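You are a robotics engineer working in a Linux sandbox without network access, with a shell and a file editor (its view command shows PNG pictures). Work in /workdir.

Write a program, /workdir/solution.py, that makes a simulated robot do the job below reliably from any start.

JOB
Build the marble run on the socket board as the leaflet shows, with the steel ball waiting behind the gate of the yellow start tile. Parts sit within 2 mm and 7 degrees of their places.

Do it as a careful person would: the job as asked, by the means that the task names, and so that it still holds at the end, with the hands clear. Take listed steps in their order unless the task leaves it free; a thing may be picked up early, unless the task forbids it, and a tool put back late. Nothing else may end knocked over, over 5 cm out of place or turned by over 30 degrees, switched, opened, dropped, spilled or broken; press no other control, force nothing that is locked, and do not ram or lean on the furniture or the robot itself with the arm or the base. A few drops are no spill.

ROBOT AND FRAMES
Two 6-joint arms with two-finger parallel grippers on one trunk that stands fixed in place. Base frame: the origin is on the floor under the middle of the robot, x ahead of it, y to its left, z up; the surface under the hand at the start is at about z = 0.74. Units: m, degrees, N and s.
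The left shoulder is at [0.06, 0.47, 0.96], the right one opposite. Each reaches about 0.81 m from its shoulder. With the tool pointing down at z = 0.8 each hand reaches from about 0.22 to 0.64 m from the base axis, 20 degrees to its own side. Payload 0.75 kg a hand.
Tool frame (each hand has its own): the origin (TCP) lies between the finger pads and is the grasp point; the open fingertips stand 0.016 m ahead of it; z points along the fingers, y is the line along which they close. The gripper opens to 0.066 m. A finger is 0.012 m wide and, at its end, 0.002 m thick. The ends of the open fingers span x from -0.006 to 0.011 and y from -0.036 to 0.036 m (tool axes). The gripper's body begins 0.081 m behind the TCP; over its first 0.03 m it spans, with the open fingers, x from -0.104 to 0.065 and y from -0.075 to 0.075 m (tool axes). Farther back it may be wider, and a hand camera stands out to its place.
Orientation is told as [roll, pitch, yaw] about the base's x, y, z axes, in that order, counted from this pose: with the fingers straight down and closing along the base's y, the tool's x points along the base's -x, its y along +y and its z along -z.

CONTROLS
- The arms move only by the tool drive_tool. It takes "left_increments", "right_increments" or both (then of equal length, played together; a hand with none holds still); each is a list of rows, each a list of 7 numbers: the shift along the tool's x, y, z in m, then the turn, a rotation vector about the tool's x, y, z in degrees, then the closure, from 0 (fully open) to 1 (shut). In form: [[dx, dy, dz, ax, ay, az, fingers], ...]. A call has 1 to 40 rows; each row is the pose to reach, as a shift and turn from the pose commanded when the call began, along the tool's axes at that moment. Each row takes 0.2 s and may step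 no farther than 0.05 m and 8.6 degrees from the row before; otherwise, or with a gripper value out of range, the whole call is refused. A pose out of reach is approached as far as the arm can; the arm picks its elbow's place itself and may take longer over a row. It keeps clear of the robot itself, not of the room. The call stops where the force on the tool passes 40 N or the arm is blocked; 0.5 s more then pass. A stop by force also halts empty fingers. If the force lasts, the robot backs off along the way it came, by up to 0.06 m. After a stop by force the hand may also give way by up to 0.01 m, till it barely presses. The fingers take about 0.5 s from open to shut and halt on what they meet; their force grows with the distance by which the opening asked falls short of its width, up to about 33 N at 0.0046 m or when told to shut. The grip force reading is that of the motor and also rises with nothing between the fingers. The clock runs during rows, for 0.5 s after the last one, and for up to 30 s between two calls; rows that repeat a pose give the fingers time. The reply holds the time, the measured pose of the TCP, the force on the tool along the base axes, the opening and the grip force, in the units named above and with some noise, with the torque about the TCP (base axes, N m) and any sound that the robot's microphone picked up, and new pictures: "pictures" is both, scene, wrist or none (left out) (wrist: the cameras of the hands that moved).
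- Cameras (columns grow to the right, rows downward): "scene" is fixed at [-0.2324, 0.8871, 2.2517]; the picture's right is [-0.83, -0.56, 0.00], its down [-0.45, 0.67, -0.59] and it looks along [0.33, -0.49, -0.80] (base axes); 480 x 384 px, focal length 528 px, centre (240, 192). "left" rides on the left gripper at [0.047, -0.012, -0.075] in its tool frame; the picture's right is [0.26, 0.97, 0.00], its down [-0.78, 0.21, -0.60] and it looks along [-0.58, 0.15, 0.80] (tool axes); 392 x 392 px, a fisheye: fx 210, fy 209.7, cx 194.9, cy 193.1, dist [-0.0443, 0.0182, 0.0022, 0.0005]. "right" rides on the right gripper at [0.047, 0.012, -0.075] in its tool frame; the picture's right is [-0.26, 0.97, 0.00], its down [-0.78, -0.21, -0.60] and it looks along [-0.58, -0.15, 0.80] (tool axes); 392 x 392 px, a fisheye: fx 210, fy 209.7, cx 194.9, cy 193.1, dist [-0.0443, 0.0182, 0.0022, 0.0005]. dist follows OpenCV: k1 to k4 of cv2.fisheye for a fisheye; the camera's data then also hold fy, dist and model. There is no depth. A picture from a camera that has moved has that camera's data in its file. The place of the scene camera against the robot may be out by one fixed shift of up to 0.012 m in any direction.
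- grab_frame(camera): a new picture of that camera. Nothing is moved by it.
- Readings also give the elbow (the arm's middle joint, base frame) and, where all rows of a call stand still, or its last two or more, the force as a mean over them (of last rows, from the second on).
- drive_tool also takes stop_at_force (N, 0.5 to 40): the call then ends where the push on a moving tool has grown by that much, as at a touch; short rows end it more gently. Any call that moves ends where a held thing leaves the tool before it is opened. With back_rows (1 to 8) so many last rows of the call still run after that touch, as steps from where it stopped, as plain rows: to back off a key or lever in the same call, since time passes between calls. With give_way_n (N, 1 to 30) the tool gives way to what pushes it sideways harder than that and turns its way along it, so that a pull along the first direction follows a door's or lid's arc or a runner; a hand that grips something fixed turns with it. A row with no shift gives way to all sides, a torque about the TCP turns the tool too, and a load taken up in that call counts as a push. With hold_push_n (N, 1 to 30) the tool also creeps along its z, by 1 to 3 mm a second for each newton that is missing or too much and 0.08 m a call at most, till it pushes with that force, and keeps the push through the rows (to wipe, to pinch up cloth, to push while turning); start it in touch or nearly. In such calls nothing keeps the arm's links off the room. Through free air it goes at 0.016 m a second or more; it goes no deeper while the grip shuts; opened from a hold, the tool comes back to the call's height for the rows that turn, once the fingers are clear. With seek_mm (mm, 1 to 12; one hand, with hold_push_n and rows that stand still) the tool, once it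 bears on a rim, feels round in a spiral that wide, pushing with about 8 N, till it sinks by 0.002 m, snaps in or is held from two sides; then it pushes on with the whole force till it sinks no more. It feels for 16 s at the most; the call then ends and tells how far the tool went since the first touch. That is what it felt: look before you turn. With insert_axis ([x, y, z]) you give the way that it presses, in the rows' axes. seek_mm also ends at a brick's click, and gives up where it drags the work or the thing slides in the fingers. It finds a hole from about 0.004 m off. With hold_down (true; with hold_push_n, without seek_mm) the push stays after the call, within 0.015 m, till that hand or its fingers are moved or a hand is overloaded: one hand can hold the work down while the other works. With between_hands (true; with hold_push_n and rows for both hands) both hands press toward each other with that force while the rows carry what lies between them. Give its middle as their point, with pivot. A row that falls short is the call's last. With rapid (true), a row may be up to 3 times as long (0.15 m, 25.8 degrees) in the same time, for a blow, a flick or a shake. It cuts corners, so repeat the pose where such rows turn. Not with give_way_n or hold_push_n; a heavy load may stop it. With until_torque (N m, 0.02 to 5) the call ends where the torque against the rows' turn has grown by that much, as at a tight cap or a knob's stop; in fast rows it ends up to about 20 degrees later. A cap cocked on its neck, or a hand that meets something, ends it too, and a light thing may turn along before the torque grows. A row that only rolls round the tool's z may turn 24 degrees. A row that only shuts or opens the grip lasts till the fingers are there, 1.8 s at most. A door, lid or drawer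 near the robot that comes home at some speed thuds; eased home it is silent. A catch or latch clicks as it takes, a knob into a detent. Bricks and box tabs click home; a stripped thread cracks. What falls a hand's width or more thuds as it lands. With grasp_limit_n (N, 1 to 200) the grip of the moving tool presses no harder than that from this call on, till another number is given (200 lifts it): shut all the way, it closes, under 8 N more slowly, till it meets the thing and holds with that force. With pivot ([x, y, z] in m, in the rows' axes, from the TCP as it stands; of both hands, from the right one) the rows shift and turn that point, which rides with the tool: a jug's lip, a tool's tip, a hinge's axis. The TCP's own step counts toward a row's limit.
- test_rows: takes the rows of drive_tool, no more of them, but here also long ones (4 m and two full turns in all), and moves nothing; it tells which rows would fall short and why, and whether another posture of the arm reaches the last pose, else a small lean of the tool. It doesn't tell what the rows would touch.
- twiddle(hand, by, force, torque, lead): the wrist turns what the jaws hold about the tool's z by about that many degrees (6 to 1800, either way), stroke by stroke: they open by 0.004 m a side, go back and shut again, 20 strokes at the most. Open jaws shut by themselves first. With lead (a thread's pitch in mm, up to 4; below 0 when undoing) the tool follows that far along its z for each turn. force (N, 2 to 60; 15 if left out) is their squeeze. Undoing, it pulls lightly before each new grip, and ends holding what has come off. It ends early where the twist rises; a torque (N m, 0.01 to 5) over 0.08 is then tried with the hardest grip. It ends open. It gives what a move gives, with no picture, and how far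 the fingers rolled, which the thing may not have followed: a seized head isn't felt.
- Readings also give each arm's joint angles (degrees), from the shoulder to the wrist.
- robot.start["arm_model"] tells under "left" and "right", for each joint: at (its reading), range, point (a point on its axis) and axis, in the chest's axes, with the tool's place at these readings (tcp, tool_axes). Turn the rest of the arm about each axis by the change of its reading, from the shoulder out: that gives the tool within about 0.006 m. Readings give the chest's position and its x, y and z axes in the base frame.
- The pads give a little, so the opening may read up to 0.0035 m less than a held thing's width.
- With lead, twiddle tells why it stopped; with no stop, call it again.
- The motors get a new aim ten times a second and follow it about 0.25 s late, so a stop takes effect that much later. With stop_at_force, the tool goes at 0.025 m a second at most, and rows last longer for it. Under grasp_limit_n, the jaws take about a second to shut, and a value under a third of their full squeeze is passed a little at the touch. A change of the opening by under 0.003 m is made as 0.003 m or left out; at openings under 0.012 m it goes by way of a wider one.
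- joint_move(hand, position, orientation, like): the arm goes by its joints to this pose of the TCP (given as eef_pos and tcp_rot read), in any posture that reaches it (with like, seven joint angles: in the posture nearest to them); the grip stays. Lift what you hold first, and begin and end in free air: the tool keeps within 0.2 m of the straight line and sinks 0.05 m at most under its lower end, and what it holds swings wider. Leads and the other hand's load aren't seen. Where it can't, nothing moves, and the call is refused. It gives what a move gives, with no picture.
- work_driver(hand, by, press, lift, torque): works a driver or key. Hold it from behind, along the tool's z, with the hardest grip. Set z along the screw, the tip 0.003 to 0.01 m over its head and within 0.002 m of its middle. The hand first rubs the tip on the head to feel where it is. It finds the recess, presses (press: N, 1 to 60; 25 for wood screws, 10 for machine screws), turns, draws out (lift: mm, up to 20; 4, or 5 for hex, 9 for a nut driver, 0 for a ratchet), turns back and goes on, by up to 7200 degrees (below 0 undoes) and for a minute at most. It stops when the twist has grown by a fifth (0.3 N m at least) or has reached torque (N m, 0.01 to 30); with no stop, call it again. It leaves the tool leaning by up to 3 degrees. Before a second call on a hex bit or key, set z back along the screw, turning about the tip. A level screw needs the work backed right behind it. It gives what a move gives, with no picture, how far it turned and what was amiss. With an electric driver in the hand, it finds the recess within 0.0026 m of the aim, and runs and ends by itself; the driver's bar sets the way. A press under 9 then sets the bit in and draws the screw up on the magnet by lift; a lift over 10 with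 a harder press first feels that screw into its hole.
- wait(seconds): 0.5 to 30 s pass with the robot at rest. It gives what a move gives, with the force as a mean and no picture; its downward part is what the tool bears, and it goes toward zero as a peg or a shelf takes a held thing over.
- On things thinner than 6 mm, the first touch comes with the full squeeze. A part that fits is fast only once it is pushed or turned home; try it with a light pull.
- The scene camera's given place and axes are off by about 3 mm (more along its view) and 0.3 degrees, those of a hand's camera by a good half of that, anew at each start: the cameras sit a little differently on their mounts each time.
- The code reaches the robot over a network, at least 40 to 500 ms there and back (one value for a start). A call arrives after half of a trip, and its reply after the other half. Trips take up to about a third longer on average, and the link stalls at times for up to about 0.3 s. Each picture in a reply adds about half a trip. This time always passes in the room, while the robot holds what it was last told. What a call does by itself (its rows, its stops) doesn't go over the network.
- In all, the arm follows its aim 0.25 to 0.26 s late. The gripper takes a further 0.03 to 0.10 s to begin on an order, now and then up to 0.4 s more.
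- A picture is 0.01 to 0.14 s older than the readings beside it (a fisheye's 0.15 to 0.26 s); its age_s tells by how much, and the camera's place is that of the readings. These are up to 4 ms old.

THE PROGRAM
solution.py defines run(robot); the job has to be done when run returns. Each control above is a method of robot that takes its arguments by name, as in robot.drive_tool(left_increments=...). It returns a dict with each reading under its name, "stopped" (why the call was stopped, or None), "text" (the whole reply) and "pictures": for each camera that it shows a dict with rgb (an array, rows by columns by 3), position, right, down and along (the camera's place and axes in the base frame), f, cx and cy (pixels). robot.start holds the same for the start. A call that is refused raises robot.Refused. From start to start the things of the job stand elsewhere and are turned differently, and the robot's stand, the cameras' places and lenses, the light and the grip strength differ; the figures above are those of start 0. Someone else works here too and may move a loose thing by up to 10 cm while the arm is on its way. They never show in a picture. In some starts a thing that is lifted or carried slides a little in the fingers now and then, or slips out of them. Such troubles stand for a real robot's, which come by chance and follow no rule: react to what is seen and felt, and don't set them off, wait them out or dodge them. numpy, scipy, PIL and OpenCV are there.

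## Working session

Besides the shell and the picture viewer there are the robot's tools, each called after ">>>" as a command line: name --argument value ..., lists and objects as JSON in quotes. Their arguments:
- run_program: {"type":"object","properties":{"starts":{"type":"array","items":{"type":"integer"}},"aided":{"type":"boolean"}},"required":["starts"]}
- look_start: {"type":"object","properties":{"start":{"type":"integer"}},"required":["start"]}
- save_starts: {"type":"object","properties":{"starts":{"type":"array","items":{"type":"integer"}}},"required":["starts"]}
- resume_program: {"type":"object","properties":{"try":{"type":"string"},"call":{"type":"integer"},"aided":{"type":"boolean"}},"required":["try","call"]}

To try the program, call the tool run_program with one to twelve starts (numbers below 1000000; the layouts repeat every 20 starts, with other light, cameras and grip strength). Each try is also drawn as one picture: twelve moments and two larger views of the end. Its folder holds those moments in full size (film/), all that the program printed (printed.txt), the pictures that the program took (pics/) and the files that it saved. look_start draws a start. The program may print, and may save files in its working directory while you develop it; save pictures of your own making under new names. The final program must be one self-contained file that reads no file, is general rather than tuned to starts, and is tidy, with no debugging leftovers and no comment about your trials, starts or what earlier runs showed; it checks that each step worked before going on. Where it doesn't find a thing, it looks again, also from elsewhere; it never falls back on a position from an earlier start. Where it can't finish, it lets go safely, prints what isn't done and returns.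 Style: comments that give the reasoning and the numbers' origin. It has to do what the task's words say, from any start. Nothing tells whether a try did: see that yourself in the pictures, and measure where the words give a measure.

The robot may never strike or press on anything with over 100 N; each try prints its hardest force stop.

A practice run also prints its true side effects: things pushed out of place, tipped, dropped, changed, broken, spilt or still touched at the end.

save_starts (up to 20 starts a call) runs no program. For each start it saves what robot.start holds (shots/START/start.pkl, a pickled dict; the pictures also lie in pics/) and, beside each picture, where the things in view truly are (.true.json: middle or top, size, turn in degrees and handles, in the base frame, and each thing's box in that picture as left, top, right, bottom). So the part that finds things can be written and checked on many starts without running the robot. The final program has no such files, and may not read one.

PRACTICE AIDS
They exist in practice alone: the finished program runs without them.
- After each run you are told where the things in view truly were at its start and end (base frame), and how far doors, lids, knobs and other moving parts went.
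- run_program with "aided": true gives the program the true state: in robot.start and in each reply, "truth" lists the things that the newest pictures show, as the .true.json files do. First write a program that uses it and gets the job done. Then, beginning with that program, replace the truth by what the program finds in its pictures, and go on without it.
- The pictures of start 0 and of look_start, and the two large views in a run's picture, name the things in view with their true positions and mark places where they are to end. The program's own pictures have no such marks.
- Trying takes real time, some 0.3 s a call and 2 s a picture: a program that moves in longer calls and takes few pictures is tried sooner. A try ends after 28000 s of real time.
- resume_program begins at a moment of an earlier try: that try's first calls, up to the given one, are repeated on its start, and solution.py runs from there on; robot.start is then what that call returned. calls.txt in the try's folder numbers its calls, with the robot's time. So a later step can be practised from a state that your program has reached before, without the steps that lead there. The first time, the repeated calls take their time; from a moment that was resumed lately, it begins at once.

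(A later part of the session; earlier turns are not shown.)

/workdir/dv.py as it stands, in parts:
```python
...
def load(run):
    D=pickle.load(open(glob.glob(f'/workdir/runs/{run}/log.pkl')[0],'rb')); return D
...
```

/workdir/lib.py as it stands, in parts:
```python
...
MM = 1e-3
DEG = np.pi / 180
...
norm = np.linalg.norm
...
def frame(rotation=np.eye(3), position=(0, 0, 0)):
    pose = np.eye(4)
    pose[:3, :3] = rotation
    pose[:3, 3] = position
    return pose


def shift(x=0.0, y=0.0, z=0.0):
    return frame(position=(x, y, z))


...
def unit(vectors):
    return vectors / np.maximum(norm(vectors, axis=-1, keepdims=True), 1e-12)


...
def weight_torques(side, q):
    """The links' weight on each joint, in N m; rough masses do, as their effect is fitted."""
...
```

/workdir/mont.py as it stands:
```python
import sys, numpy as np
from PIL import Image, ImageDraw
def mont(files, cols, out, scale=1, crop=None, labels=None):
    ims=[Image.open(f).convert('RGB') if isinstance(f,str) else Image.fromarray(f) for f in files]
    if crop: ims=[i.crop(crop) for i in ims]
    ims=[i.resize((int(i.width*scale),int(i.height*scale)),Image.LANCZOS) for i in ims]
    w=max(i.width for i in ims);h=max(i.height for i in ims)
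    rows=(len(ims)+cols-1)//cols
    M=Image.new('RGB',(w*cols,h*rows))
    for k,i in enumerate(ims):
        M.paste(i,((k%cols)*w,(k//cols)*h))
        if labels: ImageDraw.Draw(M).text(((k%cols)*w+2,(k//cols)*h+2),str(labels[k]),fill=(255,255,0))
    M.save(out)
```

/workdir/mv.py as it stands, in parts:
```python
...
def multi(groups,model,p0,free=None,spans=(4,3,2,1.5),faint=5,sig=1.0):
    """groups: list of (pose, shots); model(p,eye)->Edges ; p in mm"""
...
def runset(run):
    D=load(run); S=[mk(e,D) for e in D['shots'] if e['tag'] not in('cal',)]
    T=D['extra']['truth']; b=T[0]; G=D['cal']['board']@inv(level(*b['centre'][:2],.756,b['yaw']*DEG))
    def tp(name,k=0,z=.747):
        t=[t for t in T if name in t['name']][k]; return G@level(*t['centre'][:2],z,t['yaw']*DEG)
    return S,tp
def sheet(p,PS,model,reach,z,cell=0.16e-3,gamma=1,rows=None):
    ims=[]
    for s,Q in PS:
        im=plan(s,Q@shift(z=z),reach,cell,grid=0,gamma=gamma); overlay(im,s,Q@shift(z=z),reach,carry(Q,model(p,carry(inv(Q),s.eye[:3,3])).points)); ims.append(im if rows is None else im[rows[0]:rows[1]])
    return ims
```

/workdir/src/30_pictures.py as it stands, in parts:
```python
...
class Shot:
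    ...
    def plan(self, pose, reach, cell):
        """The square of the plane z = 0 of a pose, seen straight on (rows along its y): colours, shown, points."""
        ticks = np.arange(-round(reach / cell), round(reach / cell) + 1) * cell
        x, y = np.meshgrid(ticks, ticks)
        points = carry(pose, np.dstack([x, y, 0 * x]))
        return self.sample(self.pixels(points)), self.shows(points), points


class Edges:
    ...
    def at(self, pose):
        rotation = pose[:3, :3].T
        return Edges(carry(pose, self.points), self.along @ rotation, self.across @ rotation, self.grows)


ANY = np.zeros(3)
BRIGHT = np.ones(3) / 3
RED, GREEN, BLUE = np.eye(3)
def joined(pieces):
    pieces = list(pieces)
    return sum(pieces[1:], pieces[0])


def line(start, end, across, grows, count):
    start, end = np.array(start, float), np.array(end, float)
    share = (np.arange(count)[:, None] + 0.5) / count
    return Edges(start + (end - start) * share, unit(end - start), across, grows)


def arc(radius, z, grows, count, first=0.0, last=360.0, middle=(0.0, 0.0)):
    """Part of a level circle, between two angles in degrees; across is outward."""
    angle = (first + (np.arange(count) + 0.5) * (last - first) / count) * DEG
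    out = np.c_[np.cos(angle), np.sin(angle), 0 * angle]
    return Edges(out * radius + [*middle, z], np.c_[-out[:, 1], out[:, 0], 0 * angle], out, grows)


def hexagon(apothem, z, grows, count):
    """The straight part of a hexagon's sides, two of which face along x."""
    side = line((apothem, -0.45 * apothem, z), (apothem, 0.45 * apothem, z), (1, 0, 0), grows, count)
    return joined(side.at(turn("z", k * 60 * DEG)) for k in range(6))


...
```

View /workdir/v/a.png

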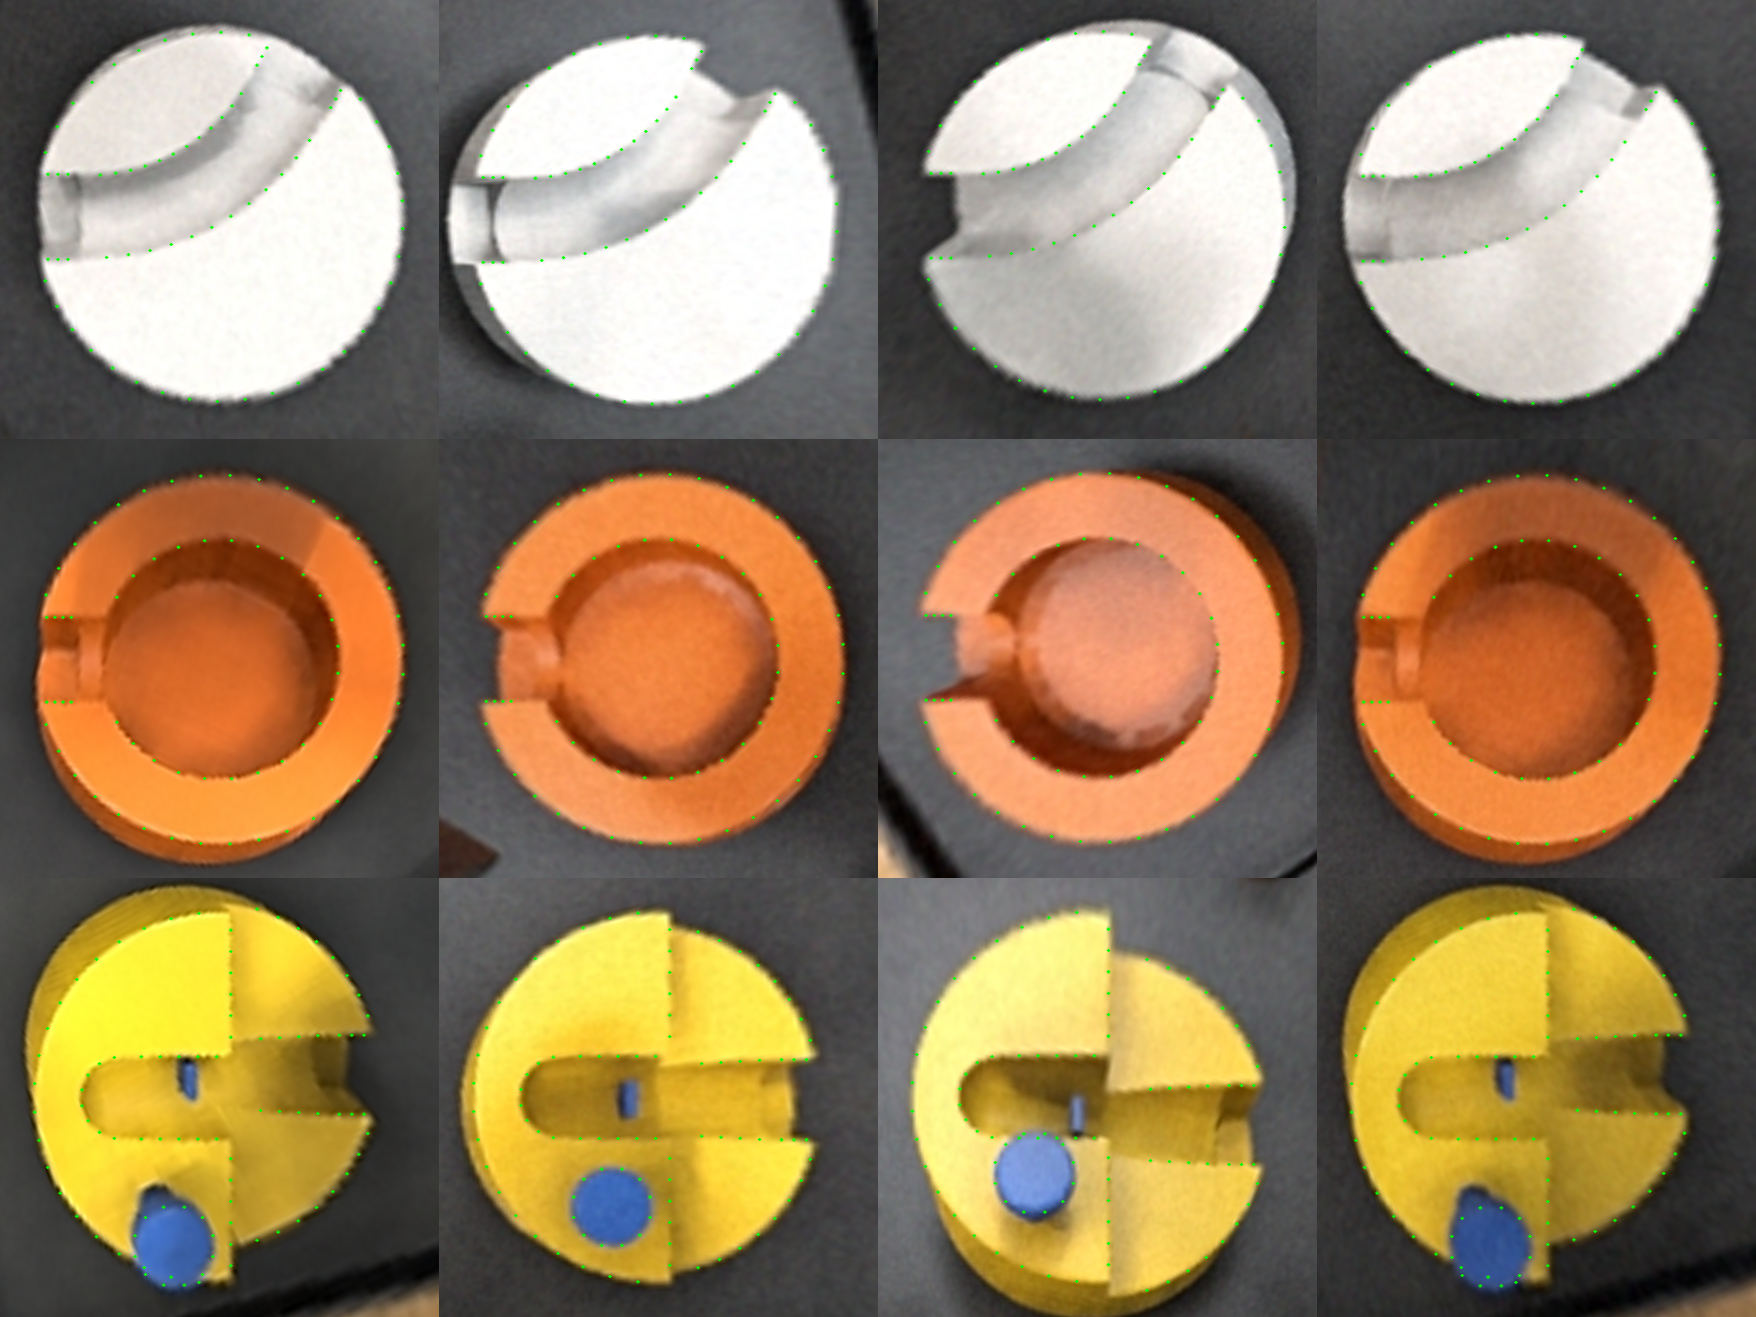

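```bash
cd /workdir && cat > m3.py <<'EOF'
from mv import *
A=[runset('008_start21'),runset('008_start42')]
def L(a,b,n,c=(0,1,0),g=ANY): return line(np.array(a)*MM,np.array(b)*MM,c,g,n)
def rail(half):
  def f(p,eye):
    x0,x1,zp,c0,c1,yo,zt,zb,yr,rr,xe,zr=p; E=[]
    for sx in (-1,1):
        for x,sg in ((half-x0,1),(half-x1,-1)):
            faces=(eye[0]/MM-sx*x)*sx*sg>0
            E.append(L((sx*x,-2.3,zp-(0 if not faces else 0)),(sx*x,2.3,zp),3,(-sx*sg,0,0),BRIGHT))
        for sy in (-1,1):
            near=eye[1]/MM*sy>yo
            E.append(L((sx*(half-c0-1),sy*yo,zb if near else zt),(sx*(half-c1+1),sy*yo,zb if near else zt),5,(0,-sy,0),BRIGHT))
            for x,sg in ((half-c0,1),(half-c1,-1)):
                if (eye[0]/MM-sx*x)*sx*sg<0 or abs(eye[1])>.02: E.append(L((sx*x,sy*(yo-1),zt),(sx*x,sy*(yo-.6),zt),1,(-sx*sg,0,0),BRIGHT))
    for sy in (-1,1):
        d=np.array([eye[1]/MM-sy*yr,eye[2]/MM]); d=d/norm(d); n=np.array([d[1],-d[0]])
        for s in (-1,1):
            y,z=np.array([sy*yr,zr])+s*rr*n; E.append(L((-9,y,z),(9,y,z),6,(0,-s,0),BRIGHT))
        for sx in (-1,1): E.append(L((sx*(half+xe),sy*yr-.3,zr),(sx*(half+xe),sy*yr+.3,zr),1,(-sx,0,0),BRIGHT))
    return joined(E)
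  return f
f=rail(37)
gs=[(tp('short',k,.7545),[S[v] for v in vs]) for S,tp in A for k,vs in ((0,(14,15,17)),(1,(18,19,17)))]
def frozen(p,eye,c={}): return f(p,eye)
p,PS=multi(gs,f,[9,17.5,-1.5,7.5,19.5,8.1,2.5,-3,5,1.4,0,0],spans=(2,2,1.5,1.5),faint=8)
mont(sheet(p,PS[:8],f,.042,0,.1e-3,rows=(270,570)),2,'v/a.png')
EOF
python3 m3.py
```

```text
p [ 8.4  16.87 -1.89  8.49 19.49  7.81  2.75 -1.87  4.96  1.03 -0.48 -0.09] 
sd [0.1  0.09 0.26 0.11 0.09 0.08 0.25 0.28 0.02 0.07 0.13 0.26] poses [-0.61 -0.42 -0.6  -0.78 -0.5  -0.6  -0.93  0.91 -0.05 -0.97  0.42 -0.02] glow 0.33 med 0.16
```

View /workdir/v/a.png

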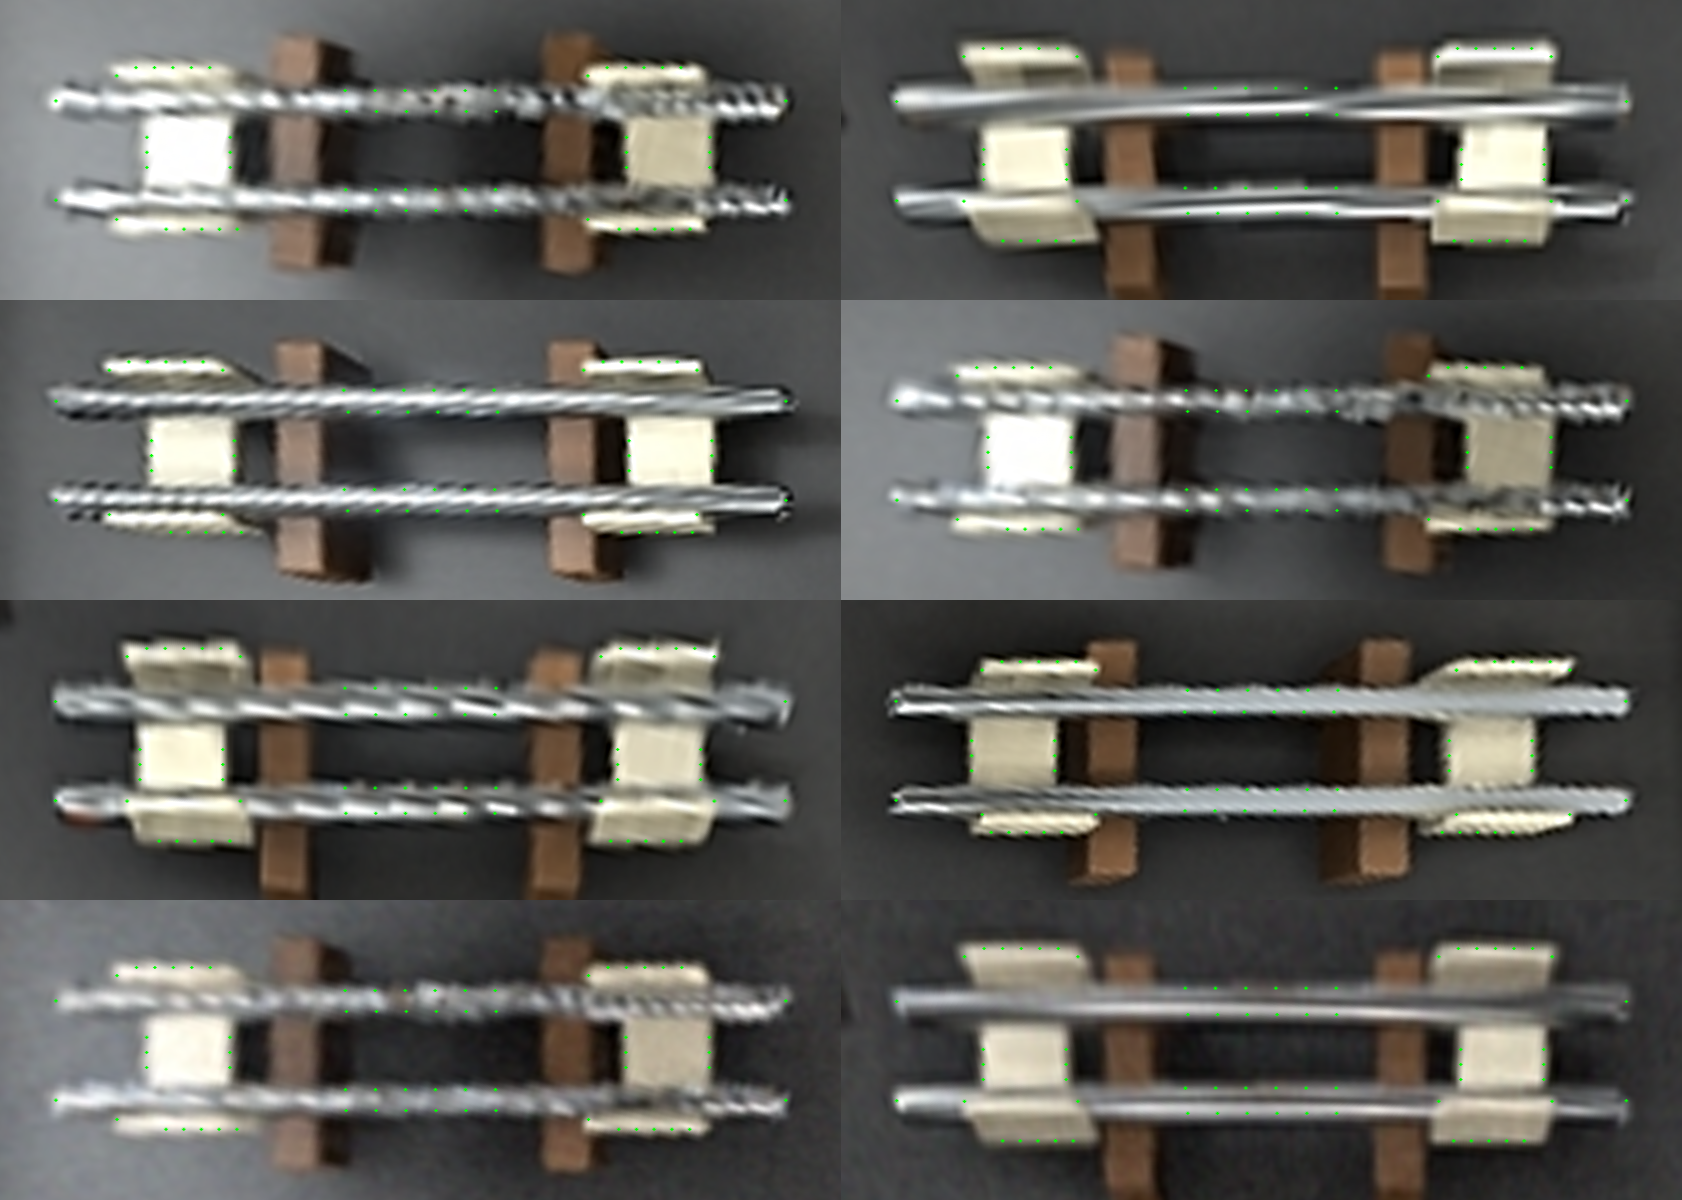

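```bash
cd /workdir && cat > m4.py <<'EOF'
from mv import *
A=[runset('008_start21'),runset('008_start42')]
def L(a,b,n,c=(0,1,0),g=ANY): return line(np.array(a)*MM,np.array(b)*MM,c,g,n)
def orange(p,eye):
    r,z,rb,wp,zf=p
    E=arc(r*MM,z*MM,ANY,36,-164,164)+arc(rb*MM,z*MM,ANY,24,-155,155)
    for s in (-1,1): E+=L((-23,s*wp,z),(-28.3,s*wp,z),4)
    return E+arc(r*MM,zf*MM,-RED,8,173,187)
p,PS=multi([(tp('orange')@shift(-.3*MM,-1*MM),[S[v] for v in (11,12,13)]) for S,tp in A],orange,[29.7,10,19.2,6.8,3]); ims=sheet(p,PS[:4],orange,.035,.01)
def yellow(p,eye):
    r,z,z2,xs,w,xe,wp,bx,by,bz,br,w2,gx,gz,gw,zf=p
    E=arc(r*MM,z2*MM,ANY,20,92,268)+arc(r*MM,z*MM,ANY,8,16,76)+arc(r*MM,z*MM,ANY,8,-76,-16)+arc(w*MM,z2*MM,ANY,8,90,270,(xe*MM,0))+arc(br*MM,bz*MM,ANY,12,0,360,(bx*MM,by*MM))
    for s in (-1,1): E+=L((xs,s*8,z2),(xs,s*28.5,z2),6,(1,0,0))+L((-14,s*w,z2),(1,s*w,z2),5)+L((8,s*w2,z),(21,s*wp,z),4)+L((22,s*wp,z),(28.3,s*wp,z),3)
    E+=L((gx,-2,gz),(gx,2,gz),5,(-1,0,0),BLUE-RED)+L((gx-1.2,gw,gz),(gx-.4,gw,gz),2,(0,-1,0),BLUE-RED)+L((gx-1.2,-gw,gz),(gx-.4,-gw,gz),2,(0,1,0),BLUE-RED)
    return E
p,PS=multi([(tp('yellow')@shift(-.5*MM,.5*MM),[S[v] for v in (2,3,4)]) for S,tp in A],yellow,[29.7,10,16,1.75,6.6,-15.5,6.8,-10,-17,23.5,5.9,6,-3.5,12,3,2]); ims+=sheet(p,PS[:4],yellow,.035,.016)
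def riser(p,eye):
    r,ri,z,ap=p
    return arc(r*MM,z*MM,-RED,36)+arc(ri*MM,z*MM,RED,36)+hexagon(ap*MM,z*MM,ANY,5)
p,PS=multi([(tp('riser'),[S[v] for v in (22,)]) for S,tp in A],riser,[22.3,20.4,10,14.8],spans=(6,4,2,1.5)); ims+=sheet(p,PS,riser,.026,.01,.12e-3)
# ball: silhouette
def ball(p,eye):
    r,z=p; c=np.array([0,0,z*MM]); d=unit(eye-c); u=unit(np.cross(d,[0,1,0])); F=frame(np.c_[u,np.cross(d,u),d],c)
    return arc(r*MM,0,ANY,30).at(F)
gs=[]
for (S,tp),uv in zip(A,((270,196),None)):
    P=tp('yellow'); 
    c=np.mean([tp(n,k)[:3,3] for n,k in (('yellow',0),('bend',0),('bend',1),('orange',0))],0)
    gs.append((shift(c[0],c[1],.744),[S[v] for v in (5,6,8,10,12)]))
for s in gs[0][1]: ims.append(plan(s,gs[0][0]@shift(z=.018),.02,.1e-3,gamma=.7))
mont(ims,5,'v/a.png')
EOF
python3 m4.py
```

```text
p [29.61  9.76 19.18  6.77  2.28] 
sd [0.11 0.31 0.1  0.1  0.34] poses [-0.08 -0.28 -0.61  0.07  0.18 -0.03] glow -0.21 med 0.11
p [ 29.55  10.06  16.13   1.71   6.63 -15.52   6.81  -9.9  -16.96  23.41   5.97   6.07  -1.78  11.94   3.17   2.  ] 
sd [0.11 0.4  0.38 0.05 0.05 0.08 0.06 0.07 0.08 0.37 0.05 0.08 0.05 0.41 0.06 3.  ] poses [-0.8   0.87 -0.89  0.56 -0.18 -0.14] glow -0.03 med 0.13
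p [22.73 20.42  9.92 14.69] 
sd [0.59 0.53 2.86 0.41] poses [-0.7  -0.3  -0.56 -0.39  0.2   0.14] glow -0.23 med 0.09
```

View /workdir/v/a.png

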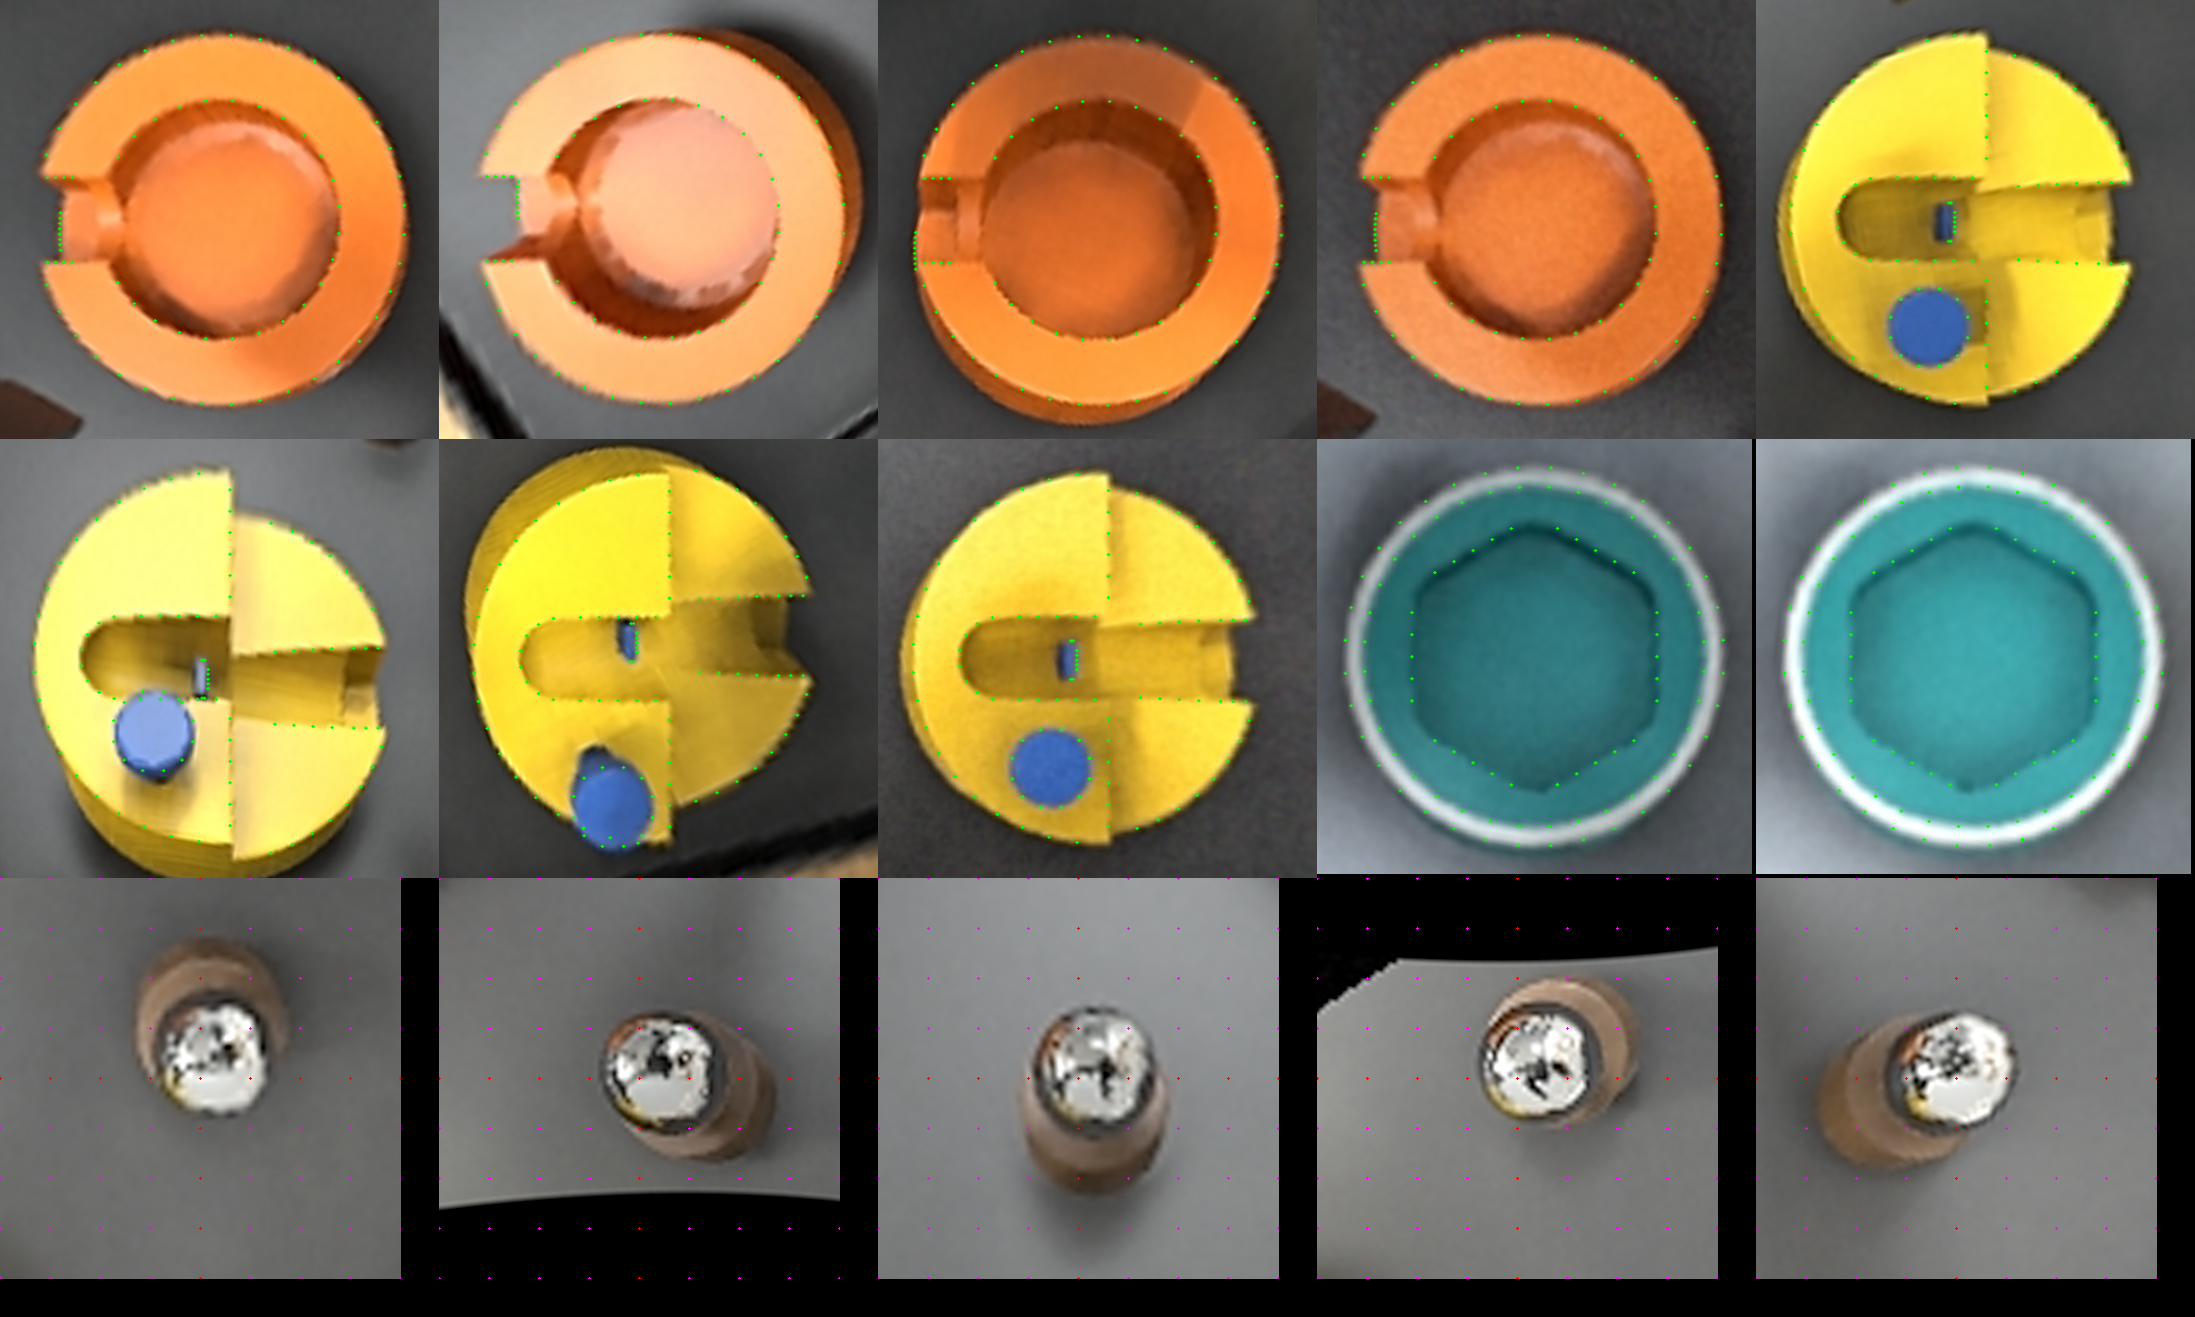

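```bash
cd /workdir && PYTHONPATH=. python3 old/c6.py | grep '^j' | head -12; python3 - <<'EOF'
from dv import *
R=[]
for r in ('008_start21','008_start42','008_start0','008_start6'):
    for side,q0,path,q1 in load(r)['moves']:
        P=np.vstack([q0,path]); lead=np.zeros(6)
        for a,b in zip(P,P[1:]): lead=np.clip(lead+(b-a)/(.15*DEG),-1,1)
        R.append(np.r_[lead,(q1-path[-1])/DEG,weight_torques(side,q1),(P[-1]-P[-2])/DEG,side=='left'])
R=np.array(R)
for j in range(6):
    for s in (-1,1):
        m=R[:,j]*s>.99; A=np.c_[np.ones(m.sum()),R[m,12+j]-R[:,12+j].mean(),np.abs(R[m,18+j])]; c=np.linalg.lstsq(A,R[m,6+j],rcond=None)[0]
        print(j,s,m.sum(),'mean %.2f sd %.2f'%(R[m,6+j].mean(),R[m,6+j].std()),'fit',c,'res %.2f'%(R[m,6+j]-A@c).std(),'tau %.2f±%.2f'%(R[:,12+j].mean(),R[:,12+j].std()))
EOF
```

```text
j 0 -0.97:-0.11±0.08 -0.85:-0.15±0.08 -0.70:-0.14±0.08 -0.59:-0.09±0.10 -0.49:-0.10±0.07 -0.27:-0.07±0.06 0.34:0.04±0.07 0.47:0.12±0.10 0.58:0.17±0.11 0.74:0.16±0.08 0.87:0.22±0.07
j 1 -0.09:-0.01±0.02 -0.07:0.00±0.02 -0.06:-0.00±0.03 -0.05:-0.02±0.02 -0.04:-0.00±0.03 -0.03:-0.01±0.02 -0.02:-0.01±0.02 -0.01:-0.00±0.02 -0.00:-0.00±0.03 0.00:-0.02±0.02 0.01:-0.01±0.01
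j 2 -1.66:-0.23±0.26 -1.49:-0.22±0.15 -1.23:-0.22±0.19 -0.96:-0.16±0.24 -0.82:-0.07±0.11 -0.66:-0.03±0.17 -0.44:0.05±0.13 0.62:0.15±0.20 1.05:0.34±0.14 1.41:0.26±0.18 1.79:0.31±0.19
j 3 -1.35:-0.22±0.11 -1.06:-0.19±0.10 -0.82:-0.20±0.11 -0.65:-0.21±0.12 -0.53:-0.15±0.20 -0.06:-0.02±0.09 0.50:0.16±0.09 0.64:0.17±0.11 0.99:0.19±0.11 1.20:0.34±0.09 1.36:0.26±0.13
j 4 -1.44:-0.34±0.18 -1.21:-0.33±0.22 -1.08:-0.11±0.08 -0.95:-0.13±0.25 -0.88:-0.11±0.17 -0.71:-0.05±0.23 -0.54:-0.02±0.13 0.29:0.13±0.24 0.68:0.22±0.11 0.99:0.38±0.17 1.26:0.32±0.23
j 5 -1.36:-0.18±0.16 -1.24:-0.25±0.18 -1.12:-0.07±0.17 -0.85:-0.13±0.15 -0.64:-0.03±0.10 -0.50:-0.04±0.20 -0.16:0.01±0.14 0.45:0.13±0.16 0.67:0.21±0.10 0.95:0.19±0.11 1.23:0.29±0.12
j 0 -0.96:-0.11±0.05 -0.84:-0.14±0.11 -0.75:-0.11±0.06 -0.63:-0.13±0.08 -0.57:-0.06±0.05 -0.46:-0.03±0.08 -0.31:-0.03±0.07 0.29:0.09±0.09 0.49:0.15±0.07 0.66:0.20±0.07 0.88:0.22±0.08
j 1 -0.10:-0.00±0.03 -0.08:0.01±0.02 -0.07:-0.00±0.01 -0.05:0.00±0.02 -0.04:-0.02±0.01 -0.03:-0.01±0.02 -0.02:-0.01±0.01 -0.01:-0.01±0.03 -0.00:-0.01±0.03 0.01:-0.01±0.01 0.02:-0.02±0.02
j 2 -1.68:-0.21±0.16 -1.52:-0.27±0.19 -1.32:-0.15±0.23 -1.14:-0.06±0.19 -0.93:-0.06±0.12 -0.83:-0.03±0.14 -0.70:-0.00±0.09 -0.56:-0.01±0.08 -0.31:-0.02±0.09 1.02:0.32±0.12 1.67:0.53±0.06
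j 3 -1.31:-0.17±0.14 -1.03:-0.27±0.14 -0.77:-0.16±0.11 -0.60:-0.19±0.14 -0.46:-0.11±0.12 0.33:0.05±0.09 0.55:0.12±0.11 0.73:0.14±0.12 1.03:0.25±0.13 1.23:0.23±0.16 1.37:0.22±0.15
j 4 -1.44:-0.23±0.19 -1.19:-0.34±0.18 -0.96:-0.20±0.19 -0.82:-0.19±0.19 -0.62:-0.14±0.13 0.02:-0.05±0.19 0.58:0.11±0.20 0.74:0.23±0.16 0.85:0.22±0.10 1.07:0.26±0.15 1.29:0.34±0.21
j 5 -1.37:-0.23±0.29 -1.25:-0.06±0.13 -1.15:0.03±0.14 -1.00:-0.12±0.16 -0.81:-0.12±0.13 -0.64:-0.02±0.12 -0.52:0.07±0.11 -0.41:-0.05±0.18 0.36:0.18±0.10 0.69:0.18±0.17 1.15:0.26±0.17
0 -1 48 mean -0.09 sd 0.08 fit [-0.1   0.    0.01] res 0.08 tau 0.00±0.00
0 1 39 mean 0.07 sd 0.10 fit [0.06 0.   0.01] res 0.10 tau 0.00±0.00
1 -1 35 mean 0.17 sd 0.38 fit [0.23 0.28 0.05] res 0.17 tau 7.76±1.58
1 1 60 mean 0.04 sd 0.25 fit [ 0.1   0.09 -0.07] res 0.18 tau 7.76±1.58
2 -1 45 mean -0.02 sd 0.30 fit [-0.15 -0.14  0.07] res 0.26 tau 3.35±0.48
2 1 47 mean 0.04 sd 0.21 fit [ 0.12 -0.04 -0.04] res 0.19 tau 3.35±0.48
3 -1 39 mean -0.08 sd 0.19 fit [-0.15  1.25  0.03] res 0.14 tau -0.02±0.08
3 1 44 mean 0.06 sd 0.20 fit [ 0.09  0.45 -0.02] res 0.20 tau -0.02±0.08
4 -1 56 mean -0.10 sd 0.21 fit [-0.17  0.24  0.04] res 0.18 tau 0.10±0.15
4 1 42 mean 0.09 sd 0.20 fit [ 0.18  0.49 -0.03] res 0.20 tau 0.10±0.15
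5 -1 49 mean -0.06 sd 0.16 fit [-0.18  0.    0.02] res 0.16 tau 0.00±0.00
5 1 47 mean 0.05 sd 0.24 fit [ 0.28  0.   -0.04] res 0.23 tau 0.00±0.00
```

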